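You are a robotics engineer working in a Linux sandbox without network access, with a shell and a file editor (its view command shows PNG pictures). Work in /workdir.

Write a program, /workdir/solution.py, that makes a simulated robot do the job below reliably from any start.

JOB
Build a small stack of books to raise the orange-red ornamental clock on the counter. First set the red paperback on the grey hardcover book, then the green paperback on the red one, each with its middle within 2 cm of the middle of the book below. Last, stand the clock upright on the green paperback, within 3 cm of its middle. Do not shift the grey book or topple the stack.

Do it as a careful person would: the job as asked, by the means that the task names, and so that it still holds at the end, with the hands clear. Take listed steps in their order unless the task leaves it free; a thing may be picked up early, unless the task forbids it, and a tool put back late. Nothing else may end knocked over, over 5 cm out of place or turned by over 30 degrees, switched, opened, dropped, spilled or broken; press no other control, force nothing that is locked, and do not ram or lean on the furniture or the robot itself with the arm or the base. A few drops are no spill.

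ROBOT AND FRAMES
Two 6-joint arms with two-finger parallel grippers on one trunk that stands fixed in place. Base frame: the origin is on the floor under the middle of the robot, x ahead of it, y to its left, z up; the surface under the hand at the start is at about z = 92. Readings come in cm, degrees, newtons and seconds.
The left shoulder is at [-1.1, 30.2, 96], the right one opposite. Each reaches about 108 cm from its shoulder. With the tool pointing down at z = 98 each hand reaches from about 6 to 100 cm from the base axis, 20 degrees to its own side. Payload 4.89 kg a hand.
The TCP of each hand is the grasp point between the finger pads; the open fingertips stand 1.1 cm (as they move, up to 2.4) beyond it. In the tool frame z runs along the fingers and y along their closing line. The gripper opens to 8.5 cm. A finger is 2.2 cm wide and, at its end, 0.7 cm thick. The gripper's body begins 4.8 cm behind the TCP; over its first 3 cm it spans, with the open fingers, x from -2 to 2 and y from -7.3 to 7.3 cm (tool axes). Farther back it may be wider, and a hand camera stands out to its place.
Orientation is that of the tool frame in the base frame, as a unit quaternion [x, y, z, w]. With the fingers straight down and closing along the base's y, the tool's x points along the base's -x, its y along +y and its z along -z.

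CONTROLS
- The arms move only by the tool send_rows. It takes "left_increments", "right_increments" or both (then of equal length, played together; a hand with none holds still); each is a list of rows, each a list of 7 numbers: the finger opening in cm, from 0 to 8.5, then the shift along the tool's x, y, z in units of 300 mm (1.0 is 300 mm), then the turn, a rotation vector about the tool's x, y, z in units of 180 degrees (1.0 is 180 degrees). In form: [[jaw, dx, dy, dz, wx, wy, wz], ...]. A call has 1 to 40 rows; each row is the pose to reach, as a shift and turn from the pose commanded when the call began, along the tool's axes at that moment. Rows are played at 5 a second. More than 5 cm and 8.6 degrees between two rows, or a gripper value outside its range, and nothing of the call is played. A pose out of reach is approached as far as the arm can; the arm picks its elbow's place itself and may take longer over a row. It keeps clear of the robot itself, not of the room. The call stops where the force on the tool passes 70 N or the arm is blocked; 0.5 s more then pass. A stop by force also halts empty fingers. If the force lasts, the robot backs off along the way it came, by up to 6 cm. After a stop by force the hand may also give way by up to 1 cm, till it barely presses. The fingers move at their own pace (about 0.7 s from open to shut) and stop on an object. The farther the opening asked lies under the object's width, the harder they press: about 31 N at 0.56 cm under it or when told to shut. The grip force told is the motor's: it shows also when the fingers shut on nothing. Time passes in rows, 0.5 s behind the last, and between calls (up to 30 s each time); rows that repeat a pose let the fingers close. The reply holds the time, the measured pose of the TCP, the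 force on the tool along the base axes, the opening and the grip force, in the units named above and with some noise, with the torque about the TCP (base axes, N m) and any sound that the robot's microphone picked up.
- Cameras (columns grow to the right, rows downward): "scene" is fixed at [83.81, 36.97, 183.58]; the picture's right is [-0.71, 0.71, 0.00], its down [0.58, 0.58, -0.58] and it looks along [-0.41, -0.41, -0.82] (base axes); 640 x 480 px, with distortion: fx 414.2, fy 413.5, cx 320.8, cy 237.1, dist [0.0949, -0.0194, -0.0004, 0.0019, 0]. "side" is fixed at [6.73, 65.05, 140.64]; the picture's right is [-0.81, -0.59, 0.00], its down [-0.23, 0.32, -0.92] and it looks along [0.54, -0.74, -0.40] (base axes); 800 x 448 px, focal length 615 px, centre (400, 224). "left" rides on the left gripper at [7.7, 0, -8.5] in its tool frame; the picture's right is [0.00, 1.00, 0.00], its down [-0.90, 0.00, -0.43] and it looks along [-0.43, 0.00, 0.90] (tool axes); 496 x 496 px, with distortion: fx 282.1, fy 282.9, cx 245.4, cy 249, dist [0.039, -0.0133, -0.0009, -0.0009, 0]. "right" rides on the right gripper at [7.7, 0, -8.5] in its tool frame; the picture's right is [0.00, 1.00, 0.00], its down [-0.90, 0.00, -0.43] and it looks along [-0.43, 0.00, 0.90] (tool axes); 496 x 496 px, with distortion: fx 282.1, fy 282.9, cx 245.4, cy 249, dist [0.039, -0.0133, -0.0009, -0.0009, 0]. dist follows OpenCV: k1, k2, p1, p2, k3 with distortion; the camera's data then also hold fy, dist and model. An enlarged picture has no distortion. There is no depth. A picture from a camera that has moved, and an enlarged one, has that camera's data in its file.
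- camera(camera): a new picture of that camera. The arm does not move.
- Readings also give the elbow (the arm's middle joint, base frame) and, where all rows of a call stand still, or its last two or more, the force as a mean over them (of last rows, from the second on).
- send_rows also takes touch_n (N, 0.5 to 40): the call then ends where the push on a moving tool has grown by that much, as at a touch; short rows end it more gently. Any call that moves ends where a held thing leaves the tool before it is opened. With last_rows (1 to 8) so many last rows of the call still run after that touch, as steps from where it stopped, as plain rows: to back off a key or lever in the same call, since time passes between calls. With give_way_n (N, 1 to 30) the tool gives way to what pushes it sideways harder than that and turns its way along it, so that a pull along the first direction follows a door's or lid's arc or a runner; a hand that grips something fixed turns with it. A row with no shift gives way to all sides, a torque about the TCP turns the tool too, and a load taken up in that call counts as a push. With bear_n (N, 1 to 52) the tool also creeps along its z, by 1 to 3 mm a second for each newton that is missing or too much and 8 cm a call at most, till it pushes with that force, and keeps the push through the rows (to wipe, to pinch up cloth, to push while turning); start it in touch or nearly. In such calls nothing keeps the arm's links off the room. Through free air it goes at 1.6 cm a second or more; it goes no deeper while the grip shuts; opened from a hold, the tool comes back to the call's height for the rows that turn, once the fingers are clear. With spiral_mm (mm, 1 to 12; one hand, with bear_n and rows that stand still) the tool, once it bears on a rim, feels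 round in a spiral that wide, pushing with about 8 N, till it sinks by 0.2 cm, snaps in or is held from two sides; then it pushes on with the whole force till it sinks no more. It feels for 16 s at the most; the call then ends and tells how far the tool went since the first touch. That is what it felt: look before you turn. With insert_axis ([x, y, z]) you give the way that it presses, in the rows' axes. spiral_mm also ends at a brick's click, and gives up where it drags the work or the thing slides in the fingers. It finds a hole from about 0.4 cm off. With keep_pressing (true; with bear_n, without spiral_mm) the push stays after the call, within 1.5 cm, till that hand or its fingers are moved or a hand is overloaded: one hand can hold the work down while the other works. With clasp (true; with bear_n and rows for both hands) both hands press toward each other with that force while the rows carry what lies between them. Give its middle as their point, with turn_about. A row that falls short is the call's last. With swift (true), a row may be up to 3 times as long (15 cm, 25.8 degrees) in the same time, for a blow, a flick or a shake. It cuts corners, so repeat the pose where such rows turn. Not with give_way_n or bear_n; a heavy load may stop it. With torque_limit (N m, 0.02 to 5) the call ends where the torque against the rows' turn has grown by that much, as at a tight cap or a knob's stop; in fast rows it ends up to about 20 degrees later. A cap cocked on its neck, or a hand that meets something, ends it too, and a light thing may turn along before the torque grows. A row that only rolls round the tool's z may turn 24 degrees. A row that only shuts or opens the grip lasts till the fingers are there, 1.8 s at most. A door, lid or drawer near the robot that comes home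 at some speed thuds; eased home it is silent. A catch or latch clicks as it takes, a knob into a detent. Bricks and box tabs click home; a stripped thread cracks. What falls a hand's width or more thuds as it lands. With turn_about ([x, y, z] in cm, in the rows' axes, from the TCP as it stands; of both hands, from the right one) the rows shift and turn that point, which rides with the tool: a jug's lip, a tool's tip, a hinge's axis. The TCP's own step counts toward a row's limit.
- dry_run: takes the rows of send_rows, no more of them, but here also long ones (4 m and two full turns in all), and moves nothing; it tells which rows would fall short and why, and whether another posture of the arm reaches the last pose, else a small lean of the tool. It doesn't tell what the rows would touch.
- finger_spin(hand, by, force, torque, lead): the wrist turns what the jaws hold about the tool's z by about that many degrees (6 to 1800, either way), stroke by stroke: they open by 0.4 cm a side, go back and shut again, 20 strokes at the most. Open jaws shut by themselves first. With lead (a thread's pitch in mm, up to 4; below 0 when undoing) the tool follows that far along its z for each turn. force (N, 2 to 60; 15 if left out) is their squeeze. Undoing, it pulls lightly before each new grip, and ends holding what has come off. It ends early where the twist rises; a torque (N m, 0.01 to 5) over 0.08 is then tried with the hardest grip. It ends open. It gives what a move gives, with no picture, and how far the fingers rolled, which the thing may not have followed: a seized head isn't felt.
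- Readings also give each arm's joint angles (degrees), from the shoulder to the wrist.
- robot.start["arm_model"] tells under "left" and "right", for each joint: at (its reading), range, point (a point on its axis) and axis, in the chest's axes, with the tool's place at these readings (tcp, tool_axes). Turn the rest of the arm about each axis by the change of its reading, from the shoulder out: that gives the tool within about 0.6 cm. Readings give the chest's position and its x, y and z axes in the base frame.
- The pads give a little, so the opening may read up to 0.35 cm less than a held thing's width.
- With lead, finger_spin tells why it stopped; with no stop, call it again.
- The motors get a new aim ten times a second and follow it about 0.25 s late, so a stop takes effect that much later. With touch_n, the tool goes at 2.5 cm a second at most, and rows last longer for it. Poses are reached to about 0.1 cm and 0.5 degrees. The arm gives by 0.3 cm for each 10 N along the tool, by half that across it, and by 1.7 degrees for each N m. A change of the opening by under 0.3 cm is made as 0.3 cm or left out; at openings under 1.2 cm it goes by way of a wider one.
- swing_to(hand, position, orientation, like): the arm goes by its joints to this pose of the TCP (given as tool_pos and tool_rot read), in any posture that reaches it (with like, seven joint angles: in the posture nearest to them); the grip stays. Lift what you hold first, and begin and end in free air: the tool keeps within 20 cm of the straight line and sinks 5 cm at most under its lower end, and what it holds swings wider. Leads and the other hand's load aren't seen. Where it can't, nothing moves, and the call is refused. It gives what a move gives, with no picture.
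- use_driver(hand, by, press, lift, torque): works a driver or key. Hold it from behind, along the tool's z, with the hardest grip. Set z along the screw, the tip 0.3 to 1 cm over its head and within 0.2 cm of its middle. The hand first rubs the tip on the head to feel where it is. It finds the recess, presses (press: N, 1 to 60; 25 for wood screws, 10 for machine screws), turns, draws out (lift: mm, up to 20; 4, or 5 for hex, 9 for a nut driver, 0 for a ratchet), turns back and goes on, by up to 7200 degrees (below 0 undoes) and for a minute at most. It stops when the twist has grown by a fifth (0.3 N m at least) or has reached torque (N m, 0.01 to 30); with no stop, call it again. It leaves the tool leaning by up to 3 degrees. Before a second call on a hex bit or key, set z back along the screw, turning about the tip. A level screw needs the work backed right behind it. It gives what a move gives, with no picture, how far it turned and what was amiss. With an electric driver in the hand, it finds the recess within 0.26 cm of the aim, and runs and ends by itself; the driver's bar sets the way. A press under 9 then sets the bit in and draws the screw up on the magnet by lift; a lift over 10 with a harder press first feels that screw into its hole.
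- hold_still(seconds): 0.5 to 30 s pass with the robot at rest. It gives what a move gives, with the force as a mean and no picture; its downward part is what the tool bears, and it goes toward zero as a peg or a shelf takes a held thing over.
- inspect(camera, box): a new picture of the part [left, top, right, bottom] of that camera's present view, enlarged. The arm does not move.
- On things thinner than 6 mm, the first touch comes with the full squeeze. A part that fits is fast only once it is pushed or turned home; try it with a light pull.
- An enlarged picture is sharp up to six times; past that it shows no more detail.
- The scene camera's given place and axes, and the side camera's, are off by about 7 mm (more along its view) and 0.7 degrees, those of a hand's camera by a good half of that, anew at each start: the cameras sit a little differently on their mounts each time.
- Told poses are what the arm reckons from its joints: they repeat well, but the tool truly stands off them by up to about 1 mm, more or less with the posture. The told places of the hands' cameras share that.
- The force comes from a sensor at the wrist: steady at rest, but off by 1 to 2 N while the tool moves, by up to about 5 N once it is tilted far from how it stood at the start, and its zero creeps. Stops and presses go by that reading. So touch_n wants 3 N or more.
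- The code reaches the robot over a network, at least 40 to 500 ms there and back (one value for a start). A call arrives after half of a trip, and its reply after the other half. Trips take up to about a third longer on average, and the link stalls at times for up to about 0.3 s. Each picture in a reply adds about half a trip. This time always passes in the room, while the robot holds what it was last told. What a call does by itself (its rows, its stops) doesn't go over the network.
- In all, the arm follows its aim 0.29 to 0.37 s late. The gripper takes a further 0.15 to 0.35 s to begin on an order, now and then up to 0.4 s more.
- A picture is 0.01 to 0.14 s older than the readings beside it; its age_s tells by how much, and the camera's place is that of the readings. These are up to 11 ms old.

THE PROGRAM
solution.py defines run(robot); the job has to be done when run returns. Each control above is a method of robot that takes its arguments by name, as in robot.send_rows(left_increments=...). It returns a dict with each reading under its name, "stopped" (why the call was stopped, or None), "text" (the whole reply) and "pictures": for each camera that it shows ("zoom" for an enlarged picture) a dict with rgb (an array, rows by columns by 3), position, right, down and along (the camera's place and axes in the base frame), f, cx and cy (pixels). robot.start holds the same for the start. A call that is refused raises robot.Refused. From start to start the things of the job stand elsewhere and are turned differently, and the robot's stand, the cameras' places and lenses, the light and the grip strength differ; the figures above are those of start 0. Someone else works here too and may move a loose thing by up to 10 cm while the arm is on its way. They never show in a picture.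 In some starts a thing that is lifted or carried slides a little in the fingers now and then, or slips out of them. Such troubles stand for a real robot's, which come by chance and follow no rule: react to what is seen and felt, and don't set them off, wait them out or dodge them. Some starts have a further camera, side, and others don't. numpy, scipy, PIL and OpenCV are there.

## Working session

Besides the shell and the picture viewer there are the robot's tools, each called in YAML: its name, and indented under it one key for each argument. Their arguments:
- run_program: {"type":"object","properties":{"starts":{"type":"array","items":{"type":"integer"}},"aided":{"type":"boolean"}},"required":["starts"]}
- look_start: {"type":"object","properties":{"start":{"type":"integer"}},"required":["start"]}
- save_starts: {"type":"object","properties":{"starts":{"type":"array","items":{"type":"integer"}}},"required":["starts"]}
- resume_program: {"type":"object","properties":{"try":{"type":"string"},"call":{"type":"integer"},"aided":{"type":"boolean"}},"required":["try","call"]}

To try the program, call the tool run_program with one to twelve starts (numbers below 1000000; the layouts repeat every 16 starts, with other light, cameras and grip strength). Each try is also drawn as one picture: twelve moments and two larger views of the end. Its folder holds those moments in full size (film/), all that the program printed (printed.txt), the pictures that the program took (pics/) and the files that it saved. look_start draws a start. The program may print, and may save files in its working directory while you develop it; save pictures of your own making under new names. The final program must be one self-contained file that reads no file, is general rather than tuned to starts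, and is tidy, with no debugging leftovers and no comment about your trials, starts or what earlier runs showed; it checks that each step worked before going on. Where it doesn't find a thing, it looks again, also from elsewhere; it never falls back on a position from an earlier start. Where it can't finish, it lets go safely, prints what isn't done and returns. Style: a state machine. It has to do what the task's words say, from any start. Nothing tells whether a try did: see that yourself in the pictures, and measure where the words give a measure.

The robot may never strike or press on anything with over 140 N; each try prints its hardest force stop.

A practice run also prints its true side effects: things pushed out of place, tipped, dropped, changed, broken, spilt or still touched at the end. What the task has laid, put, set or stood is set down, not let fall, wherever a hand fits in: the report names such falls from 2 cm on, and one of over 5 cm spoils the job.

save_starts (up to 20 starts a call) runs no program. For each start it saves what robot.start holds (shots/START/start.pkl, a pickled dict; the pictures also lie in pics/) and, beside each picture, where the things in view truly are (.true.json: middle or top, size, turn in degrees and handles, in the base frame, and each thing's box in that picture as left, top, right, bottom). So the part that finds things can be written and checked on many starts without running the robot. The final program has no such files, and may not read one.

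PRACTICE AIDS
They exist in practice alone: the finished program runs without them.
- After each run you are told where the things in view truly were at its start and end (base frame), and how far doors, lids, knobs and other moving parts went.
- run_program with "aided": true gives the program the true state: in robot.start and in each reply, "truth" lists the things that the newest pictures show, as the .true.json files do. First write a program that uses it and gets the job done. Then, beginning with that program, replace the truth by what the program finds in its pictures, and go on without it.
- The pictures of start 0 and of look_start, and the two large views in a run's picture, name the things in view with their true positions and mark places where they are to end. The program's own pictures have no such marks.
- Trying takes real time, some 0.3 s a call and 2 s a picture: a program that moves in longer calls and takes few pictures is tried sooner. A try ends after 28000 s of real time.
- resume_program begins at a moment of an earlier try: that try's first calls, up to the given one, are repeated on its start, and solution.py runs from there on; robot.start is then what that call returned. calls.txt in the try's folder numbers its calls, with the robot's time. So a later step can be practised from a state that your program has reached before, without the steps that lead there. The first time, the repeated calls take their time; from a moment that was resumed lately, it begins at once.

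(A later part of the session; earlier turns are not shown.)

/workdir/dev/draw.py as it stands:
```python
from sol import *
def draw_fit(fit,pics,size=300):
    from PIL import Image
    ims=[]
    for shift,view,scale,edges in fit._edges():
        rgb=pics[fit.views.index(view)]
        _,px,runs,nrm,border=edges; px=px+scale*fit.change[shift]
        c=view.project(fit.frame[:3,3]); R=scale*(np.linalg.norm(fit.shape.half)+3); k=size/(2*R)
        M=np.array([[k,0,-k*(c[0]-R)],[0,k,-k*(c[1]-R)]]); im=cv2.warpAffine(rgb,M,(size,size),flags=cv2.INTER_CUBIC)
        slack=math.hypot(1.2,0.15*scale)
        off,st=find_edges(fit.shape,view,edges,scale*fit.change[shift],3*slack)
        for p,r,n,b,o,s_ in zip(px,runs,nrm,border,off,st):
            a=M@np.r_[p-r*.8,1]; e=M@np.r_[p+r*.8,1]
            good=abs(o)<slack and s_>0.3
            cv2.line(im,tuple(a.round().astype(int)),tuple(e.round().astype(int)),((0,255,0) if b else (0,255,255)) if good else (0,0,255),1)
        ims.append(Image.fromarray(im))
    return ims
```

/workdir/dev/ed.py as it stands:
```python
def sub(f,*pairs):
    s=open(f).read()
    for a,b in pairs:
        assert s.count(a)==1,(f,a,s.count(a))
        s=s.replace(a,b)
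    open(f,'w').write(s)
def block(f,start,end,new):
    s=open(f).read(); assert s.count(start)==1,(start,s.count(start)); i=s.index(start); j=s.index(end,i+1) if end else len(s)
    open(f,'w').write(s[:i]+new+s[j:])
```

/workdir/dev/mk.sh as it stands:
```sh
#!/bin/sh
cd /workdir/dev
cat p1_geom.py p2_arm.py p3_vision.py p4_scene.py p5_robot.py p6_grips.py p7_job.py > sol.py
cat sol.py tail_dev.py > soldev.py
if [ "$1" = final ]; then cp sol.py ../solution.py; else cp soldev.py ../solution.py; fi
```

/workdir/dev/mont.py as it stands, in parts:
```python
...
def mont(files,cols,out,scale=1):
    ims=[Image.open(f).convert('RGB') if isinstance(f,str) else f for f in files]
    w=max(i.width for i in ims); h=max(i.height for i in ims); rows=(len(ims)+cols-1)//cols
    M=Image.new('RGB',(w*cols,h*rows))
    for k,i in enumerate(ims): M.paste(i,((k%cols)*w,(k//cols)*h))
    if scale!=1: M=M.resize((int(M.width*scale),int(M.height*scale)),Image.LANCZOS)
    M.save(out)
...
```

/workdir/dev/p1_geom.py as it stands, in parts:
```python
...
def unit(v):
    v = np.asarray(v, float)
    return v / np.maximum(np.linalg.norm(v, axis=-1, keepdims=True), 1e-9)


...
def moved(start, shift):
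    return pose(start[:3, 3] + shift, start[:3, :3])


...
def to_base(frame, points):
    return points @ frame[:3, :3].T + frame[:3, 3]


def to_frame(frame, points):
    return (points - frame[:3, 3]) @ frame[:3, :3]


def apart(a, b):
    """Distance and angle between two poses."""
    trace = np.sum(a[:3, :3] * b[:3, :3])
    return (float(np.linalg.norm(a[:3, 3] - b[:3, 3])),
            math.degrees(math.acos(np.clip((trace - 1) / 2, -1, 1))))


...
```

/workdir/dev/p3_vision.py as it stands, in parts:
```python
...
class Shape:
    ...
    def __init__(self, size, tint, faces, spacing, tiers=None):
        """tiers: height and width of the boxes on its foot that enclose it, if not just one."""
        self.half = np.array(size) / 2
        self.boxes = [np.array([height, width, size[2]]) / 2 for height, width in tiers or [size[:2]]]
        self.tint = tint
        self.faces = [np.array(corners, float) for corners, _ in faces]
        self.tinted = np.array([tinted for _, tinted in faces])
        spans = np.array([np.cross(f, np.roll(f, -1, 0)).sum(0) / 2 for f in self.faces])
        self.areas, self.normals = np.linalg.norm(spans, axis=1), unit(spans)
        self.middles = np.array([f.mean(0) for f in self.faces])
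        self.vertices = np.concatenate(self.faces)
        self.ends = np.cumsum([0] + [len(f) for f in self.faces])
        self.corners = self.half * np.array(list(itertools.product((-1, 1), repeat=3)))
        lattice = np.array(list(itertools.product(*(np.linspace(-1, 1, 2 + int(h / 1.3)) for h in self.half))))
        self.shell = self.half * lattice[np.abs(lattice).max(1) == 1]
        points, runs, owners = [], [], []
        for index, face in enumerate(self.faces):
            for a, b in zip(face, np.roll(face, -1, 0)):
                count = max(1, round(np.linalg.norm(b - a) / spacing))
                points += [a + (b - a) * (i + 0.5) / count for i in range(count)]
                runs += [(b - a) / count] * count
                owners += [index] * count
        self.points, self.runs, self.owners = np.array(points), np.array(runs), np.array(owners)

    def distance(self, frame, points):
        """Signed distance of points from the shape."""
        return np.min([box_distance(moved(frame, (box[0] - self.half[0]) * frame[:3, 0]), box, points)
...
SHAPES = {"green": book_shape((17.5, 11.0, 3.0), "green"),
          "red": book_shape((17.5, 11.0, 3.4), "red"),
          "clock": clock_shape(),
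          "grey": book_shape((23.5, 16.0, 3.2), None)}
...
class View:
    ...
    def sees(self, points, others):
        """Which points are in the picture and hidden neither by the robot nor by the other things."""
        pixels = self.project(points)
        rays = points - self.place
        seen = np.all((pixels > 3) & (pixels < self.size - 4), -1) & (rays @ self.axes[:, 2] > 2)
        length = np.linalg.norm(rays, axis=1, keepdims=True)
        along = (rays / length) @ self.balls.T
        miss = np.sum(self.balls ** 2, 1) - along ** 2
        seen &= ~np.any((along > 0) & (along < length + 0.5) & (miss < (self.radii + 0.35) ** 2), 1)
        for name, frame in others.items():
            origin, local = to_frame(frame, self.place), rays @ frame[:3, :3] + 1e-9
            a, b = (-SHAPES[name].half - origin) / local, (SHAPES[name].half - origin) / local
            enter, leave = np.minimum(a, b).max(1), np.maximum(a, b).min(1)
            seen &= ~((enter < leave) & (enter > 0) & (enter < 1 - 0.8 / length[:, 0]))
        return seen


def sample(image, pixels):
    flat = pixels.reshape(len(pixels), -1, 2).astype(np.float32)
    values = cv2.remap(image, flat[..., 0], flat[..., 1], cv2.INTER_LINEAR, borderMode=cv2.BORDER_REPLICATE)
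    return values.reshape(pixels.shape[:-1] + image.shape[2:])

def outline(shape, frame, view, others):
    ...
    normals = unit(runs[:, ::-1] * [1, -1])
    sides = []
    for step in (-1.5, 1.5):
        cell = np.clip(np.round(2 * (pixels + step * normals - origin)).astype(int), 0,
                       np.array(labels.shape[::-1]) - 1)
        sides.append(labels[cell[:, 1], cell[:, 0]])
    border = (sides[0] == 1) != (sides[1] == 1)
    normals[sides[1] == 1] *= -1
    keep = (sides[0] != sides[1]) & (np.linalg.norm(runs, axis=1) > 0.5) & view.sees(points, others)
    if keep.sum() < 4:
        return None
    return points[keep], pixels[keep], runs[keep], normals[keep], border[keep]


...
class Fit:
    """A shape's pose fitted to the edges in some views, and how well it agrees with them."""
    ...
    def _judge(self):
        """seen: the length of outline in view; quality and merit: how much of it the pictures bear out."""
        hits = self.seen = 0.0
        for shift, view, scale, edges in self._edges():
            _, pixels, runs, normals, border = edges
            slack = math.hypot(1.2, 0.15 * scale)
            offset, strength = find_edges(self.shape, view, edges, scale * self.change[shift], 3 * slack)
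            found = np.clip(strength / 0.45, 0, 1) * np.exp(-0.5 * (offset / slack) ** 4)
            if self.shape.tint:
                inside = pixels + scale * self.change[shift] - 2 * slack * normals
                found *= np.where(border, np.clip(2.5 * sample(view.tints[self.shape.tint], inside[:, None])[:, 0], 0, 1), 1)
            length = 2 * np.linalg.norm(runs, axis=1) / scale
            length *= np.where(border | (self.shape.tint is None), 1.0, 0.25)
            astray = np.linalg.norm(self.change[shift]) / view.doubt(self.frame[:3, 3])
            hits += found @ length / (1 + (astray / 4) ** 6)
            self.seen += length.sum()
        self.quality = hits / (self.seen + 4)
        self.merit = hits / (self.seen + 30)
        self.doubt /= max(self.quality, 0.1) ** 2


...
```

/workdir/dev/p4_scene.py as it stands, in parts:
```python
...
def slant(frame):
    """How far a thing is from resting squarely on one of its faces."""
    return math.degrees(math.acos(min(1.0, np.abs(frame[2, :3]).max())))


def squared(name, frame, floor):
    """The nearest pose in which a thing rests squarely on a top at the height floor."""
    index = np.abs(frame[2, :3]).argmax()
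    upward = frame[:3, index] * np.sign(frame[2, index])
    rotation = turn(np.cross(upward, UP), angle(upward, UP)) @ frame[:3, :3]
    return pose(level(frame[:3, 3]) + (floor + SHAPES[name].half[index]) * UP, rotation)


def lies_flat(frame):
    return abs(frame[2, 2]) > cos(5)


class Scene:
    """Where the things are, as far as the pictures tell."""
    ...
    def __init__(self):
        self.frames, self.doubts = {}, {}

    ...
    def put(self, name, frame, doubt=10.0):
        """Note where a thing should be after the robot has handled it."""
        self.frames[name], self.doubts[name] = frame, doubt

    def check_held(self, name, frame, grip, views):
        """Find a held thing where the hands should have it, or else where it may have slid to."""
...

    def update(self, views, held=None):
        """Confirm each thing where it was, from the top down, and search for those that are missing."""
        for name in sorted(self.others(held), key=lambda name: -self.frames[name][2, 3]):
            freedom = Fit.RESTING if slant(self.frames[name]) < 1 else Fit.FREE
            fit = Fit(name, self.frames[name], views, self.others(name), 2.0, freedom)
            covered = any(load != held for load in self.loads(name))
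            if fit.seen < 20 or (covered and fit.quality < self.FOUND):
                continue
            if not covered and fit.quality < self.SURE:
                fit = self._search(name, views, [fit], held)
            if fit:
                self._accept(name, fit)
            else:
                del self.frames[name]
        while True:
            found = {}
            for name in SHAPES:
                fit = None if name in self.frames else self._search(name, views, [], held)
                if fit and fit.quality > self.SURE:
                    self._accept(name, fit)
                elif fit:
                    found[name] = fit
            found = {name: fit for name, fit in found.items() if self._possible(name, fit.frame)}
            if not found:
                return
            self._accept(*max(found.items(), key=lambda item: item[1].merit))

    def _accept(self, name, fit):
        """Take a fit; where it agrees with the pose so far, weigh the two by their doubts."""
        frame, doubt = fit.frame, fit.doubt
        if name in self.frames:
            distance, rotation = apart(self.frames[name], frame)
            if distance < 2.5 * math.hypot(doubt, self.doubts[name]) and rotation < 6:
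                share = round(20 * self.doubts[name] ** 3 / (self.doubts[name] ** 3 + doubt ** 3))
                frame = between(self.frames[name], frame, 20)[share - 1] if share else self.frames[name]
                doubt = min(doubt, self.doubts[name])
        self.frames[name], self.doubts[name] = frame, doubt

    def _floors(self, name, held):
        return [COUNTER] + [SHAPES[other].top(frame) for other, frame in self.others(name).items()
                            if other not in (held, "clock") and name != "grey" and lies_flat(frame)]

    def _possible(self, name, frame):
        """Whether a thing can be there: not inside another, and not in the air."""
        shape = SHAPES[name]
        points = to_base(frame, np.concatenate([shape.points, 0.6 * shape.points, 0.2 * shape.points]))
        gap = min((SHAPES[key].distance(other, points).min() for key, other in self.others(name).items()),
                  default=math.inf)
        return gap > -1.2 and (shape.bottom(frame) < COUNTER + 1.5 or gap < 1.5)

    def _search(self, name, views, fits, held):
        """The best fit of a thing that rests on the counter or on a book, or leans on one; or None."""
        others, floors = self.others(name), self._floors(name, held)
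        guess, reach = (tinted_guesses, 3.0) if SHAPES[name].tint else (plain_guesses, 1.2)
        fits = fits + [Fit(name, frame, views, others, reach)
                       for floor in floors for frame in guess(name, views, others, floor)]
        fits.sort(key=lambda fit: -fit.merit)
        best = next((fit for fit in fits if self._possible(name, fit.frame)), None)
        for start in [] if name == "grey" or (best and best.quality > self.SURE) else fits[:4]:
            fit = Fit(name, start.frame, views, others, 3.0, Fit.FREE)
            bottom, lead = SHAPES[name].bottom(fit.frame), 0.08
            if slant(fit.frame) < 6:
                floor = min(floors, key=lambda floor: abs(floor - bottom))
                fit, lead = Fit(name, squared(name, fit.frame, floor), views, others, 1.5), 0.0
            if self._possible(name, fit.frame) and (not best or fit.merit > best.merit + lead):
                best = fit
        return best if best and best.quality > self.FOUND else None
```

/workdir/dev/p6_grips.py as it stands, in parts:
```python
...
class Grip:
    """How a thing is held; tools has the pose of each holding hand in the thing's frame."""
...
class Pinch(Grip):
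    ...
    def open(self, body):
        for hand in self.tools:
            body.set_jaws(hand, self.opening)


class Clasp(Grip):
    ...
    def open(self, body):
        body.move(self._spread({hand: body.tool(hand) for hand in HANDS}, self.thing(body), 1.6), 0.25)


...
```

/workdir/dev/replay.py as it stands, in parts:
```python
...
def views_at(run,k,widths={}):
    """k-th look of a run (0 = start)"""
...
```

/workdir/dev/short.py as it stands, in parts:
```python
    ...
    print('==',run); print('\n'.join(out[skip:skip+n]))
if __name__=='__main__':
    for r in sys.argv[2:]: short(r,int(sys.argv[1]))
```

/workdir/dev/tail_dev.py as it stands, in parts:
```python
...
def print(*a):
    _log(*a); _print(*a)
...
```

```bash
cd /workdir/dev; python3 - <<'EOF'
from ed import *
sub('p3_vision.py',
('''        self.points, self.runs, self.owners = np.array(points), np.array(runs), np.array(owners)
''','''        self.points, self.runs, self.owners = np.array(points), np.array(runs), np.array(owners)
        self.on_face = self.points + 0.6 * unit(np.cross(self.normals[owners], self.runs))
        self.on_next_face = self.points - 0.6 * self.normals[owners]
'''),
('''(miss < (self.radii + 0.35) ** 2), 1)
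        for name, frame in others.items():
            origin, local = to_frame(frame, self.place), rays @ frame[:3, :3] + 1e-9
            a, b = (-SHAPES[name].half - origin) / local, (SHAPES[name].half - origin) / local
            enter, leave = np.minimum(a, b).max(1), np.maximum(a, b).min(1)
            seen &= ~((enter < leave) & (enter > 0) & (enter < 1 - 0.8 / length[:, 0]))
        return seen
''','''(miss < (self.radii + 0.35) ** 2), 1)
        return seen & ~self.hidden(points, others, 0.8)

    def hidden(self, points, others, depth):
        """Which points lie at least depth behind the surface of one of the other things."""
        rays, result = points - self.place, np.zeros(len(points), bool)
        for name, frame in others.items():
            origin, local = to_frame(frame, self.place), rays @ frame[:3, :3] + 1e-9
            a, b = (-SHAPES[name].half - origin) / local, (SHAPES[name].half - origin) / local
            enter, leave = np.minimum(a, b).max(1), np.maximum(a, b).min(1)
            result |= (enter < leave) & (enter > 0) & (enter < 1 - depth / np.linalg.norm(rays, axis=1))
        return result
'''),
('''    keep = (sides[0] != sides[1]) & (np.linalg.norm(runs, axis=1) > 0.5) & view.sees(points, others)
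''','''    beside = to_base(frame, np.concatenate([shape.on_face[chosen], shape.on_next_face[chosen]]))
    face_hidden, next_hidden = np.split(view.hidden(beside, others, -0.05), 2)
    border &= shape.tinted[shape.owners[chosen]] | ~next_hidden
    keep = (sides[0] != sides[1]) & (np.linalg.norm(runs, axis=1) > 0.5) & view.sees(points, others) & ~face_hidden
'''),
('''        self.merit = hits / (self.seen + 30)
''','''        self.merit = hits / (self.seen + 30)
        self.score = 2 * hits - self.seen
'''))
EOF
./mk.sh; cat > bench.py <<'EOF'
from replay import *
import sys,time,sol
FITS=[]
_f0=Fit.__init__
def _f(s,name,*a,**k): _f0(s,name,*a,**k); s.name=name; FITS.append(s)
Fit.__init__=_f
def mkgrip(st):
    k,tools,across=st['grip']; return Grip(tools,across,0,0,0)
def fmt(f): return '(%.1f %.1f %.1f) s%.0f q%.2f/%.0f sc%.0f d%.1f'%(*f.frame[:3,3],slant(f.frame),f.quality,f.seen,f.score,f.doubt)
def seq(run,N=30,drop=(),verbose=False,upto=None):
    sc=Scene(); prev=None; bad=n=0; T=0; errs=[]
    for k in range(min(N,len(glob.glob(f'/workdir/runs/{run}/see*.pkl')))):
        views,rgb,tools,st=views_at(run,k); held=st['held']; tr={a:np.array(b['centre']) for a,b in st['truth'].items()}
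        if 'side' in drop and len(views)==4: views=views[:3] if k else views[:3]
        if prev and prev!=held and prev in st['frames']:
            F=st['frames'][prev]
            if np.linalg.norm(F[:3,3]-tr[prev])>5: F=sc.frames[prev]
            if slant(F)<3: F=squared(prev,F,tr[prev][2]-np.abs(F[2,:3])@SHAPES[prev].half)
            sc.put(prev,F)
        if upto==k: return sc,views,rgb,st
        t=time.process_time(); FITS.clear()
        if held:
            F=st['thing']
            if np.linalg.norm(F[:3,3]-tr[held])>6 and held in sc.frames: sc.put(held,moved(sc.frames[held],tr[held]-sc.frames[held][:3,3]))
            else: sc.check_held(held,F,mkgrip(st),views)
        sc.update(views,held); T+=time.process_time()-t; prev=held; n+=1; out=[]
        for name in SHAPES:
            lost=name not in sc.frames or name in getattr(sc,'lost',())
            e=sc.frames[name][:3,3]-tr[name] if name in sc.frames and name in tr else np.zeros(3); errs.append(np.linalg.norm(e))
            if lost or np.abs(e).max()>1.2 or verbose:
                fs=[f for f in FITS if f.name==name]; b=max(fs,key=lambda f:f.score)
                near_=min(fs,key=lambda f:np.linalg.norm(f.frame[:3,3]-tr.get(name,0))-0.01*f.score)
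                out.append(f'{name}{"*" if name==held else ""} {"LOST" if lost else ""} e{e.round(1)} stay {fmt(fs[0])}'+(f' best {fmt(b)}' if b is not fs[0] else '')+(f' near {fmt(near_)}' if near_ is not b and near_ is not fs[0] else ''))
        if out: bad+=1; print(f'  {run} {k} held={held}:',' | '.join(out))
    print(run,'looks',n,'bad',bad,'rms %.2f'%np.sqrt(np.mean(np.minimum(errs,2)**2)),'%.1fs'%T,flush=True)
if __name__=='__main__':
    for r in sys.argv[2:]: seq(r,int(sys.argv[1]))
EOF
python3 - <<'EOF'
from ed import *
block('p4_scene.py','    def update(self','    def _accept','''    def update(self, views, held=None):
        """Follow each thing from where it was, from the top down, and search for those not seen yet."""
        for name in sorted(self.others(held), key=lambda name: -self.frames[name][2, 3]):
            self._follow(name, views, held)
        while True:
            found = {}
            for name in SHAPES:
                fit = None if name in self.frames else self._search(name, views, held, [])
                if fit and fit.quality > self.SURE:
                    self._accept(name, fit)
                elif fit:
                    found[name] = fit
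            found = {name: fit for name, fit in found.items() if self._possible(name, fit.frame)}
            if not found:
                return
            self._accept(*max(found.items(), key=lambda item: item[1].merit))

    def _follow(self, name, views, held):
        """Keep a thing where it was unless the pictures clearly favour a place nearby."""
        frame, loads = self.frames[name], self.loads(name)
        stay = Fit(name, frame, views, self.others(name), 2.0, Fit.RESTING if slant(frame) < 1 else Fit.FREE)
        if stay.quality < self.SURE or (loads and name != "grey"):
            nudged = [moved(frame, frame[:3, :3] @ [x, y, 0]) for x in (-4, -2, 0, 2, 4) for y in (-4, -2, 0, 2, 4)]
            rival = self._search(name, views, held, nudged if lies_flat(frame) else [])
            if (rival and rival.score > max(stay.score, 0) + 20
                    and (rival.quality > stay.quality + 0.12 or rival.score > 2 * stay.score + 30)):
                stay = rival
        if stay.quality > self.FOUND and stay.seen > 20:
            self._accept(name, stay)
        elif stay.score < -20 and not loads:
            self.lost.add(name)

''')
sub('p4_scene.py',('self.frames, self.doubts = {}, {}','self.frames, self.doubts, self.lost = {}, {}, set()'),
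('''                doubt = min(doubt, self.doubts[name])
        self.frames[name], self.doubts[name] = frame, doubt
''','''                doubt = min(doubt, self.doubts[name])
        self.put(name, frame, doubt)
'''),
('''robot has handled it."""
        self.frames[name], self.doubts[name] = frame, doubt
''','''robot has handled it."""
        self.frames[name], self.doubts[name] = frame, doubt
        self.lost.discard(name)
'''))
block('p4_scene.py','    def _search',None,'''    def _search(self, name, views, held, nudged):
        """The best fit of a thing that rests on the counter or on a book, or leans on one; or None."""
        others, floors = self.others(name), self._floors(name, held)
        guess, reach = (tinted_guesses, 3.0) if SHAPES[name].tint else (plain_guesses, 1.2)
        guesses = [frame for floor in floors for frame in guess(name, views, others, floor)]
        if name in self.frames:
            guesses = [frame for frame in guesses if apart(frame, self.frames[name])[0] < 30]
        fits = ([Fit(name, frame, views, others, 1.5) for frame in nudged]
                + [Fit(name, frame, views, others, reach) for frame in guesses])
        fits.sort(key=lambda fit: -fit.score)
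        best = next((fit for fit in fits if self._possible(name, fit.frame)), None)
        fits.sort(key=lambda fit: -fit.merit)
        for start in [] if name == "grey" or (best and best.quality > self.SURE) else fits[:4]:
            fit = Fit(name, start.frame, views, others, 3.0, Fit.FREE)
            bottom, lead = SHAPES[name].bottom(fit.frame), 25
            if slant(fit.frame) < 6:
                floor = min(floors, key=lambda floor: abs(floor - bottom))
                fit, lead = Fit(name, squared(name, fit.frame, floor), views, others, 1.5), 0.0
            if self._possible(name, fit.frame) and (not best or fit.score > best.score + lead):
                best = fit
        return best if best and best.quality > self.FOUND else None
''')
EOF
./mk.sh; (python3 bench.py 16 018_start{12,13,16,17,18,19} > /tmp/b1 2>&1 &  python3 bench.py 16 018_start{20,21,23,24,25,26} > /tmp/b2 2>&1; wait); cat /tmp/b1 /tmp/b2 | cut -c1-330
```

```text
018_start12 looks 16 bad 0 rms 0.36 47.8s
018_start13 looks 16 bad 0 rms 0.35 24.3s
018_start16 looks 16 bad 0 rms 0.31 33.4s
  018_start17 0 held=None: clock  e[-1.4 -0.3 -0. ] stay (48.0 -34.3 101.3) s0 q0.43/108 sc-12 d3.9 best (78.1 -21.9 101.3) s0 q0.81/261 sc166 d1.1
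  018_start17 1 held=None: clock  e[-1.3 -0.2 -0. ] stay (78.7 -21.4 101.3) s0 q0.70/94 sc44 d1.9 best (79.2 -21.9 100.8) s0 q0.75/98 sc54 d1.8
018_start17 looks 15 bad 2 rms 0.54 53.0s
018_start18 looks 16 bad 0 rms 0.58 56.4s
018_start19 looks 16 bad 0 rms 0.35 13.7s
  018_start20 7 held=green: red  e[ 0.5 -4.4 -0. ] stay (66.1 8.8 96.9) s0 q0.48/49 sc2 d8.5 best (67.3 1.7 96.9) s0 q0.62/75 sc23 d4.9 near (66.7 7.4 96.9) s0 q0.70/32 sc18 d4.6
  018_start20 8 held=None: red  e[ 0.5 -4.4 -0. ] stay (68.9 0.6 96.9) s0 q0.34/117 sc-35 d21.3 best (64.8 6.2 93.7) s0 q0.68/21 sc13 d7.9 near (67.0 7.8 96.9) s0 q0.12/80 sc-59 d63.3
  018_start20 9 held=None: red  e[-0.4 -2.9 -0. ] stay (66.4 3.2 96.9) s0 q0.80/118 sc78 d0.8 best (66.4 3.2 96.9) s0 q0.80/118 sc78 d0.8 near (66.4 6.3 96.9) s0 q0.47/67 sc-0 d2.1
  018_start20 10 held=None: red  e[-0.4 -2.9 -0. ] stay (68.8 0.7 96.9) s0 q0.36/112 sc-28 d18.5 best (64.8 6.2 93.7) s0 q0.68/21 sc13 d7.9 near (67.2 6.9 96.9) s0 q0.18/51 sc-31 d72.0
018_start20 looks 16 bad 4 rms 0.61 21.3s
018_start21 looks 15 bad 0 rms 0.45 43.7s
  018_start23 2 held=red: red*  e[-0.9  0.7  1.8] stay (44.9 -20.8 106.5) s29 q0.87/197 sc151 d0.5
  018_start23 7 held=green: clock  e[-0.3  2.4  0. ] stay (58.9 -26.2 101.3) s0 q0.69/111 sc48 d3.5 best (59.6 -15.3 101.5) s0 q0.76/116 sc65 d2.4 near (58.5 -27.0 101.3) s0 q0.74/70 sc39 d4.5
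  018_start23 8 held=green: clock  e[-0.5  2.4  0. ] stay (58.1 -26.2 101.3) s0 q0.67/118 sc47 d5.5 best (59.6 -16.2 104.9) s0 q0.81/90 sc63 d3.6 near (58.5 -27.2 101.3) s0 q0.66/70 sc27 d5.9
  018_start23 12 held=green: green*  e[ 1.7  0.3 -3.3] stay (57.5 17.7 98.1) s1 q0.94/120 sc114 d1.4 | red LOST e[ -8.4 -22.4   0.7] stay (44.7 -0.3 96.9) s0 q0.08/133 sc-111 d214.7 best (56.9 -18.7 97.5) s6 q0.60/64 sc18 d9.1 near (53.6 -0.5 96.9) s0 q0.08/93 sc-78 d223.2
  018_start23 13 held=green: green*  e[ 1.6  0.2 -3.2] stay (57.5 17.7 95.6) s1 q0.94/124 sc118 d1.4 | red LOST e[ -8.4 -22.5   3.2] stay (46.1 -5.2 96.9) s0 q0.08/134 sc-113 d208.6 best (60.6 -16.8 97.5) s0 q0.70/16 sc12 d7.3 near (54.0 -0.8 96.9) s0 q0.07/83 sc-71 d224.5
  018_start23 14 held=None: red LOST e[ -8.4 -22.5   3.2] stay (48.3 -1.7 96.9) s0 q0.05/255 sc-228 d94.2 best (57.5 -27.6 100.7) s0 q0.48/156 sc-3 d4.1 near (52.3 0.6 96.9) s0 q0.09/265 sc-219 d88.4
  018_start23 15 held=None: red LOST e[ -8.4 -22.5   3.2] stay (49.8 -3.4 96.9) s0 q0.03/203 sc-190 d78.1 best (57.7 -24.8 103.7) s3 q0.49/173 sc-1 d3.7 near (52.5 -0.1 96.9) s0 q0.06/213 sc-188 d117.4
018_start23 looks 16 bad 7 rms 0.88 35.5s
018_start24 looks 16 bad 0 rms 0.45 44.6s
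018_start25 looks 16 bad 0 rms 0.45 34.0s
018_start26 looks 16 bad 0 rms 0.47 32.8s
```

```bash
cd /workdir/dev; cat > t_one.py <<'EOF'
from bench import *
import draw,mont
run,k,name=sys.argv[1],int(sys.argv[2]),sys.argv[3]
sc,views,rgb,st=seq(run,upto=k)
print({a:b['centre'] for a,b in st['truth'].items()}); FITS.clear()
if st['held']: sc.check_held(st['held'],st['thing'],mkgrip(st),views)
sc.update(views,st['held'])
fs=[f for f in FITS if f.name==name]; tr=np.array(st['truth'][name]['centre'])
b=max(fs,key=lambda f:f.score); F=sc.frames[name].copy(); F[:3,3]=tr; t=Fit(name,F,views,sc.others(name),0.4,(0.1,0.1,1e-3,1e-3,1e-3,10))
print(fmt(b),fmt(t)); A=draw.draw_fit(b,rgb,400); B=draw.draw_fit(t,rgb,400)
from PIL import Image
mont.mont(A+[Image.new('RGB',(1,1))]*(4-len(A))+B,4,'/tmp/a.png')
EOF
python3 t_one.py 018_start20 9 red | tail -2; grep -A14 '^APPROACH green' ../runs/018_start20/log.txt | head -40 | cut -c1-220;  grep -B3 -A22 'no clear way' ../runs/018_start20/log.txt | head -24 | cut -c1-220
```

```text
{'red': [66.8, 6.1, 96.9], 'grey': [63.8, 6.0, 93.6], 'green': [67.6, 6.3, 100.1], 'clock': [92.2, -30.4, 101.3]}
(66.4 3.2 96.9) s0 q0.80/118 sc78 d0.8 (66.8 6.1 96.9) s0 q0.45/48 sc-1 d0.7
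APPROACH green
  #34 t66.3 rows 28 l[73.29, 36.26, 100.99] F[-1.2, 2.0, 0.0] w8.52  
  #35 t75.1 rows 40 r[73.44, 19.82, 100.85] F[-0.4, 0.6, -0.8] w8.52  
  see6 #39 0.1s green (73.7 28.0 93.5) s0 q0.89/208 d0.38 e(-0.0 -0.0 0.0) | red (67.3 6.2 96.9) s0 q0.82/131 d1.12 e(0.5 0.1 -0.0) | clock (92.1 -30.6 101.3) s0 q0.85/39 d2.26 e(-0.1 -0.2 0.0) | grey (63.5 6.1 93.6) s0 
GRASP green
  #40 t77.1 rows 1 l[73.62, 36.18, 100.89] F[-1.4, 2.0, 0.0] w8.52 r[73.64, 19.88, 100.98] F[-0.7, 1.0, -0.9] w8.52  
  #41 t80.8 rows 15 l[73.63, 36.19, 93.93] F[-1.1, 1.7, -0.5] w8.52 r[73.66, 19.87, 93.97] F[-1.1, 1.0, -1.1] w8.52  
  #42 t82.2 rows 3 l[73.63, 36.19, 93.92] F[-1.2, 1.7, -0.6] w8.52 r[73.65, 19.86, 93.96] F[-0.9, 1.0, -1.0] w8.52  
  #43 t84.2 rows 6 l[73.63, 34.96, 93.94] F[-0.8, 8.7, -0.8] w8.52 r[73.73, 21.06, 93.98] F[-1.9, -6.7, -0.6] w8.52  
  #44 t85.7 rows 3 l[73.68, 34.97, 94.0] F[0.0, 17.6, -1.5] w8.56 r[73.79, 21.09, 93.98] F[-2.3, -15.0, 0.4] w8.56  
  #45 t87.0 rows 3 l[73.69, 35.0, 94.02] F[-0.3, 23.1, -1.4] w8.56 r[73.82, 21.13, 93.98] F[-3.0, -19.8, 0.4] w8.56  
  #46 t88.5 rows 3 l[73.69, 34.98, 94.13] F[1.4, 26.4, -0.9] w8.56 r[73.85, 21.11, 93.98] F[-3.3, -23.2, 0.3] w8.56  
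CARRY green
  #47 t92.6 rows 16 l[72.31, 30.35, 98.85] F[0.9, 24.5, -0.9] w8.56 r[72.47, 16.51, 98.54] F[-3.2, -20.8, -3.7] w8.56  
  #48 t96.6 rows 16 l[70.71, 24.77, 103.52] F[0.3, 25.1, -0.8] w8.56 r[70.85, 10.93, 103.2] F[-2.5, -21.6, -3.1] w8.52  
--
APPROACH green
  #69 t140.8 rows 33 l[67.4, 14.54, 107.64] F[-1.2, 2.4, -0.2] w8.52  
  #70 t148.3 rows 33 r[67.3, -1.91, 107.55] F[-1.2, 1.1, -1.8] w8.52  
  see10 #74 0.1s green (67.5 6.3 100.1) s1 q0.93/215 d0.35 e(-0.1 -0.0 0.0) | red (66.4 3.2 96.9) s0 kept(0.36/112) e(-0.4 -2.9 -0.0) | clock (92.2 -30.5 101.3) s0 q0.79/52 d2.53 e(0.0 -0.1 0.0) | grey (63.5 6.1 93.6) s0
GRASP green
  #75 t150.2 rows 1 l[67.52, 14.52, 107.74] F[-1.5, 2.4, -0.3] w8.52 r[67.51, -1.93, 107.47] F[-1.4, 1.2, -2.0] w8.52  
  #76 t154.1 rows 15 l[67.49, 14.49, 100.68] F[-1.7, 1.6, -0.1] w8.52 r[67.44, -1.93, 100.52] F[-1.3, 1.1, -1.0] w8.52  
  #77 t155.5 rows 3 l[67.49, 14.49, 100.7] F[-1.4, 1.8, 0.1] w8.52 r[67.44, -1.93, 100.52] F[-1.0, 1.5, -0.8] w8.52  
  #78 t157.5 rows 6 l[67.55, 13.26, 100.7] F[-0.4, 8.5, -0.5] w8.52 r[67.44, -0.75, 100.56] F[-1.1, -5.5, -1.2] w8.52  
  #79 t158.9 rows 3 l[67.59, 13.23, 100.71] F[-0.3, 18.7, -2.1] w8.56 r[67.48, -0.75, 100.57] F[-2.5, -15.3, -2.0] w8.56  
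  #80 t160.4 rows 3 l[67.66, 13.25, 100.71] F[-0.5, 23.2, -0.1] w8.56 r[67.51, -0.73, 100.56] F[-2.6, -20.6, -2.0] w8.56  
  #81 t161.8 rows 3 l[67.68, 13.25, 100.71] F[0.0, 26.3, -0.4] w8.56 r[67.53, -0.71, 100.56] F[-3.2, -23.7, -1.8] w8.56  
CARRY green
  #82 t165.8 rows 16 l[68.78, 17.23, 103.88] F[0.1, 24.7, -1.8] w8.56 r[68.67, 3.31, 103.75] F[-2.6, -22.4, -3.4] w8.56  
  #83 t169.8 rows 16 l[70.75, 24.41, 102.37] F[1.2, 26.4, -2.2] w8.56 r[70.74, 10.46, 102.63] F[-3.8, -24.1, -2.3] w8.56  
--
APPROACH green
  #136 t274.2 rows 28 l[73.2, 35.92, 100.93] F[-1.7, 1.8, -0.2] w8.52  
  #137 t283.0 rows 40 r[73.29, 19.68, 100.94] F[-1.0, 0.9, -0.6] w8.52  
  see18 #141 0.1s green (73.5 27.7 93.5) s0 q0.88/219 d0.39 e(-0.0 0.0 0.0) | red (63.5 6.1 96.9) s0 q0.89/134 d0.62 e(-0.3 -0.1 0.0) | clock (92.4 -30.4 101.3) s0 q0.87/38 d2.20 e(0.2 0.0 0.0) | grey (63.5 6.1 93.6) s0 
GRASP green
  #142 t284.9 rows 1 l[73.42, 35.91, 100.92] F[-1.3, 2.0, -0.5] w8.52 r[73.5, 19.58, 100.93] F[-0.6, 0.7, -1.0] w8.52  
  #143 t288.6 rows 14 l[73.45, 35.91, 94.01] F[-1.5, 2.3, -0.3] w8.52 r[73.51, 19.6, 93.99] F[-0.8, 1.1, -0.5] w8.52  
  #144 t289.9 rows 3 l[73.45, 35.91, 93.96] F[-1.6, 2.1, -0.1] w8.52 r[73.51, 19.6, 94.01] F[-0.9, 0.8, -0.3] w8.52  
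  see7 #54 0.6s green (67.6 6.3 102.7) s1 q0.85/104 d0.46 e(-0.0 -0.0 -0.0) | red (67.3 1.8 96.9) s0 q0.61/76 d5.26 e(0.5 -4.3 -0.0) | clock (92.2 -30.4 101.3) s0 q0.80/83 d2.27 e(-0.0 -0.0 0.0) | grey (63.4 6.1 93.6) s0
     in hand [-0.2  7.   0.6] [-0.1 -6.8  0.4] [-0.   -0.5  -0.87] [ 0.01  0.32 -0.95]
CARRY green
CARRY: there is no clear way for the green paperback
RECOVER green
  #55 t109.8 rows 40 l[67.41, 13.3, 100.71] F[-1.7, 3.8, -1.6] w8.52 r[67.46, -0.6, 100.57] F[-0.5, -1.2, -0.6] w8.52 stopped in row 15 (right hand): the force on the tool changed by as much as was asked; the commanded p
  #56 t111.9 rows 7 l[67.38, 14.87, 100.91] F[-0.9, 1.8, -0.5] w8.52 r[67.46, -2.23, 100.6] F[-0.6, 1.1, -0.9] w8.52  
  #57 t114.2 rows 7 l[67.38, 16.62, 107.64] F[-1.5, 1.9, -0.7] w8.52  
  #58 t116.3 rows 7 r[67.4, -3.35, 107.45] F[-0.5, 1.0, -1.6] w8.52  
  see8 #62 0.1s green (67.6 6.4 100.1) s1 q0.90/201 d0.36 e(-0.0 0.1 0.0) | red (67.3 1.8 96.9) s0 kept(0.35/117) e(0.5 -4.3 -0.0) | clock (92.3 -30.4 101.3) s0 q0.78/58 d2.53 e(0.1 0.0 0.0) | grey (63.5 6.1 93.6) s0 q0.
WITHDRAW green
  #63 t124.6 rows 32 l[63.89, 27.94, 116.82] F[-1.7, 3.3, -1.4] w8.52  
  #64 t132.1 rows 33 r[63.88, -15.78, 116.73] F[-1.9, 1.3, -2.7] w8.52  
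LOOK green
  see9 #68 0.1s green (67.4 6.4 100.1) s1 q0.94/195 d0.34 e(-0.2 0.1 0.0) | red (66.4 3.2 96.9) s0 q0.69/140 d1.05 e(-0.4 -2.9 -0.0) | clock (92.2 -30.5 101.3) s0 q0.83/142 d1.35 e(-0.0 -0.1 0.0) | grey (63.4 6.1 93.6) s
CHOOSE green
   plan 0.3s green None Clasp ['left', 'right'] cost 3.2008963013333247 (0, 1) [-0.   -0.49 -0.87] [-0.    0.51 -0.86]
APPROACH green
  #69 t140.8 rows 33 l[67.4, 14.54, 107.64] F[-1.2, 2.4, -0.2] w8.52  
  #70 t148.3 rows 33 r[67.3, -1.91, 107.55] F[-1.2, 1.1, -1.8] w8.52  
  see10 #74 0.1s green (67.5 6.3 100.1) s1 q0.93/215 d0.35 e(-0.1 -0.0 0.0) | red (66.4 3.2 96.9) s0 kept(0.36/112) e(-0.4 -2.9 -0.0) | clock (92.2 -30.5 101.3) s0 q0.79/52 d2.53 e(0.0 -0.1 0.0) | grey (63.5 6.1 93.6) s0
GRASP green
  #75 t150.2 rows 1 l[67.52, 14.52, 107.74] F[-1.5, 2.4, -0.3] w8.52 r[67.51, -1.93, 107.47] F[-1.4, 1.2, -2.0] w8.52  
  #76 t154.1 rows 15 l[67.49, 14.49, 100.68] F[-1.7, 1.6, -0.1] w8.52 r[67.44, -1.93, 100.52] F[-1.3, 1.1, -1.0] w8.52  
```

View /tmp/a.png

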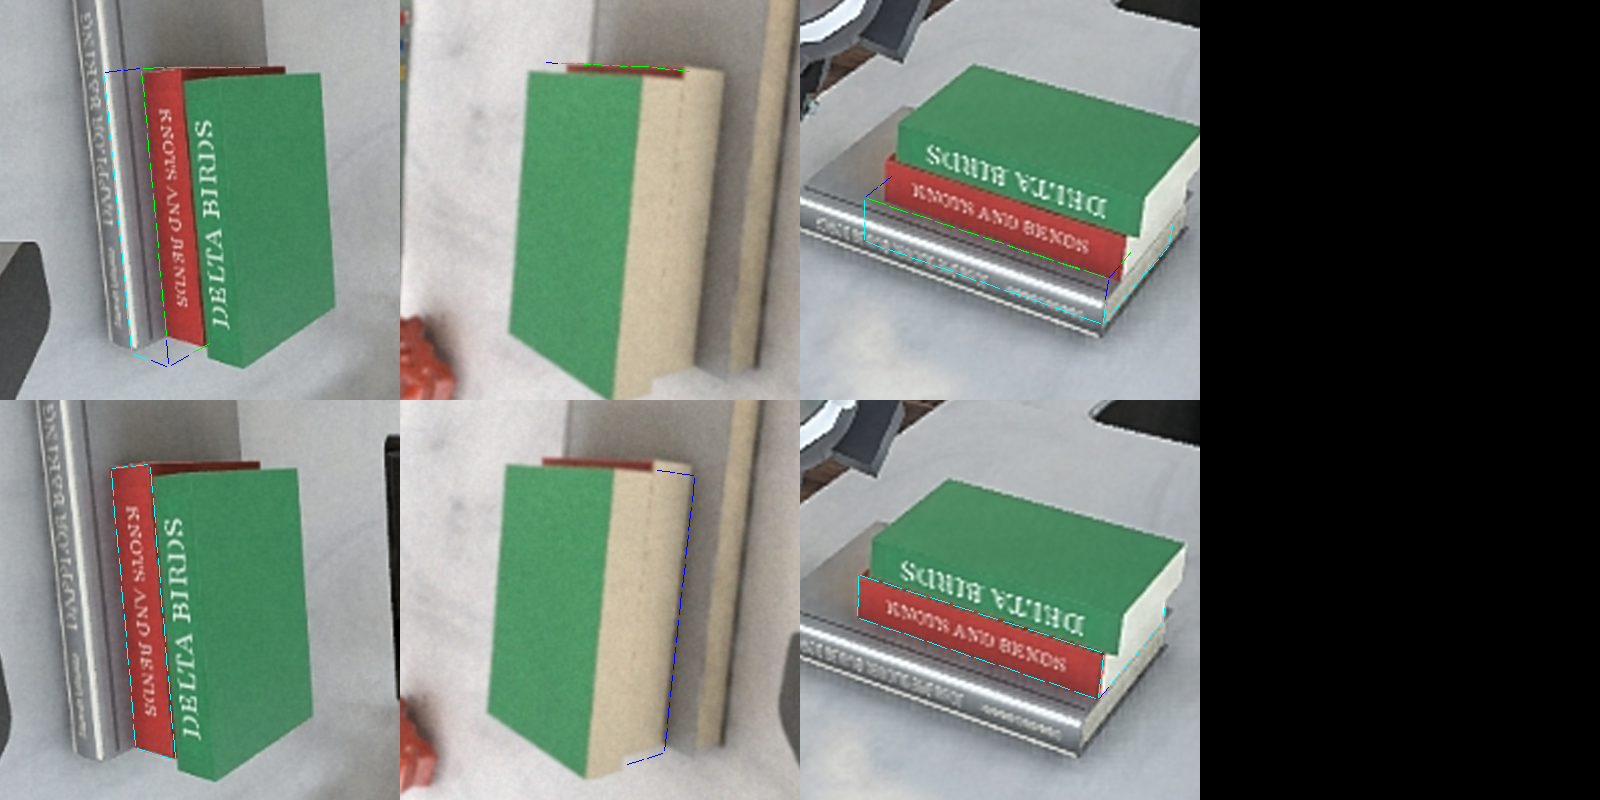

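```bash
cd /workdir; cat > dev/lay.py <<'EOF'
import re,sys
for run in sys.argv[1:]:
    L=open(f'/workdir/runs/{run}/log.txt').read().split('\n'); out=[]
    for i,l in enumerate(L):
        if l.startswith('RELEASE'):
            name=l.split()[1]; j=next((j for j in range(i,len(L)) if L[j].startswith('  see')),None)
            k=max(j for j in range(i) if L[j].startswith('  see'))
            def tr(l,n):
                m=re.search(n+r' \((.*?)\) s(\d+) .*?e\((.*?)\)',l); return [a-b for a,b in zip(map(float,m.group(1).split()),map(float,m.group(3).split()))] if m else None
            b={'red':'grey','green':'red','clock':'green'}[name]; a,c,p=tr(L[j],name),tr(L[j],b),tr(L[k],name)
            if a and c: out.append('%s %.1f %.1f (before %.1f %.1f %.1f)'%(name,a[0]-c[0],a[1]-c[1],p[0]-c[0],p[1]-c[1],p[2]-c[2]))
    print(run,' | '.join(out[:3]))
EOF
python3 dev/lay.py 018_start{12,13,16,17,18,19,20,21,23,24,25,26}; grep -A12 -m1 '^SET_DOWN red' runs/018_start19/log.txt | cut -c1-250; grep -B8 -A8 'fingers met' runs/018_start18/log.txt | cut -c1-300;  grep '70 N\|passed' runs/018_start18/log.txt | cut -c1-300
```

```text
018_start12 red 0.8 -0.3 (before 2.2 -0.4 7.9) | green 0.0 0.1 (before 0.0 0.1 3.2)
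018_start13 red -0.2 0.1 (before -0.2 0.1 3.3) | green 10.8 21.7 (before 10.8 21.7 -3.4) | green 10.6 21.7 (before 10.6 21.7 -3.4)
018_start16 red 0.8 0.2 (before 2.1 0.2 8.0) | green 0.2 0.2 (before 0.2 0.2 3.2) | green 0.2 0.1 (before 0.2 0.1 3.2)
018_start17 red 0.5 -0.1 (before 1.9 -0.2 8.0) | green 0.3 0.3 (before 0.3 0.3 3.2) | clock 0.1 -0.1 (before 0.1 -0.2 10.8)
018_start18 red 0.7 -0.1 (before 1.9 -0.1 8.0)
018_start19 red 1.1 0.0 (before 2.0 0.0 8.0) | red 0.2 0.0 (before 0.2 0.0 3.3) | green -0.4 0.1 (before -0.4 0.1 3.2)
018_start20 red 0.0 -0.1 (before 2.1 -0.1 8.0) | green 6.7 21.6 (before 6.7 21.6 -3.4) | red 0.0 0.2 (before 0.0 0.2 3.3)
018_start21 red 0.1 -0.2 (before 2.1 -0.2 7.9) | green 0.0 0.2 (before 0.0 0.2 3.2) | clock 0.2 0.2 (before 0.2 0.0 10.9)
018_start23 red 0.5 -0.6 (before 2.8 -0.6 8.0) | green -0.2 -0.2 (before -0.2 -0.2 3.2) | green -0.2 -0.2 (before -0.2 -0.2 3.2)
018_start24 red 0.9 -0.3 (before 2.0 -0.3 8.0)
018_start25 red 1.6 -0.1 (before 2.6 -0.1 8.0) | red 0.1 0.0 (before 0.1 0.0 3.3)
018_start26 red 0.6 -0.1 (before 1.8 -0.2 7.9) | green -0.1 0.3 (before -0.1 0.3 3.2)
SET_DOWN red
  #20 t31.5 rows 2 r[46.55, -4.29, 108.49] F[1.9, 0.7, -2.3] w3.74  
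  #21 t36.7 rows 27 r[46.53, -4.23, 104.49] F[2.3, 1.0, -1.0] w3.74 stopped in row 23 (right hand): the force on the tool changed by as much as was asked; the commanded pose now  
  see4 #25 0.1s green (58.8 17.6 93.5) s0 q0.94/109 d0.54 e(0.1 -0.4 -0.0) | red (50.9 -4.6 101.4) s35 q0.90/165 d0.27 e(0.1 -0.6 -0.2) | clock (86.1 -14.4 101.3) s0 q0.78/325 d0.80 e(-0.1 -0.2 -0.0) | grey (48.6 -4.6 93.6) s0 q0.82/323 d0.57 e(-0.2 
     in hand [ 5.4  0.4 -0.1] [-1.   -0.01 -0.01]
RELEASE red
  #26 t39.2 rows 3 r[46.53, -4.23, 104.51] F[1.0, 0.4, -0.5] w6.03  
  #27 t46.1 rows 30 r[38.8, -4.31, 100.68] F[2.0, 0.3, 0.4] w5.99  
  #28 t47.9 rows 5 r[36.69, -4.25, 107.63] F[1.8, 0.2, 0.2] w5.99  
WITHDRAW red
  #29 t56.7 rows 40 r[46.56, -23.21, 111.85] F[-2.2, 2.7, -1.4] w8.51  
  #30 t58.7 rows 6 r[49.09, -26.44, 116.76] F[-3.0, 3.9, -1.9] w8.51  
LOOK red
APPROACH green
  #30 t69.0 rows 27 l[58.02, 26.38, 100.94] F[-2.2, 0.4, 0.6] w8.52  
  #31 t77.8 rows 40 r[58.18, 10.16, 105.97] F[-0.2, -0.6, 0.8] w8.52  
  #32 t79.1 rows 2 r[58.2, 10.03, 100.98] F[-0.2, 0.2, 0.5] w8.52  
  see5 #36 2.8s green (58.3 18.0 93.5) s0 q0.70/294 d0.65 e(-0.4 -0.0 0.0) | red (49.3 -4.2 96.9) s0 q0.79/89 d2.45 e(-0.2 -0.1 0.0) | clock (65.0 -24.6 101.3) s0 q0.74/170 d3.57 e(-0.1 -0.0 0.0) | grey (48.5 -4.1 93.6) s0 q0.86/195 d0.68 e(-0.3 -0.1 -0.0)
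GRASP green
  #37 t84.0 rows 1 l[58.29, 26.12, 100.94] F[-2.3, 0.5, 0.8] w8.52 r[58.36, 9.92, 101.0] F[-0.1, 0.5, 0.3] w8.52  
  #38 t87.2 rows 15 l[58.2, 26.17, 96.27] F[-2.4, 0.3, 0.2] w8.52 r[58.34, 9.87, 96.4] F[-0.9, -0.7, 2.2] w8.52 stopped in row 12 (right hand): the force on the tool changed by as much as was asked; the commanded pose now  
GRASP: the fingers met something on their way to the green paperback
RECOVER green
  #39 t89.4 rows 7 l[58.13, 27.97, 103.05] F[-2.1, 0.6, 0.3] w8.52  
  #40 t91.6 rows 7 r[58.35, 8.59, 103.21] F[-0.4, -0.3, 0.2] w8.52  
  see6 #44 3.0s green (62.3 12.2 93.5) s0 q0.70/305 d0.69 e(-0.0 -0.6 0.0) | red (49.5 -4.3 96.9) s0 q0.80/115 d0.77 e(-0.0 -0.2 0.0) | clock (65.0 -24.6 101.3) s0 q0.74/168 d3.58 e(-0.1 -0.0 0.0) | grey (48.3 -4.0 93.6) s0 q0.72/246 d0.93 e(-0.5 -0.0 -0.0)
WITHDRAW green
  #45 t102.6 rows 30 l[48.73, 17.83, 116.7] F[-3.6, 0.6, 0.2] w8.52  
  #46 t106.7 rows 16 r[49.9, -25.8, 116.9] F[-0.6, 0.6, 1.3] w8.52  
LOOK green
  #163 t323.8 rows 4 l[58.07, 24.96, 94.94] F[-0.9, 4.1, 0.6] w8.52 r[58.03, 11.35, 97.05] F[-1.8, -1.9, 6.3] w8.68 stopped in row 4 (right hand): the force on the tool passed its limit at 71 N (the readings are from after the ['stops so far: 1, the hardest at 71 N']
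```

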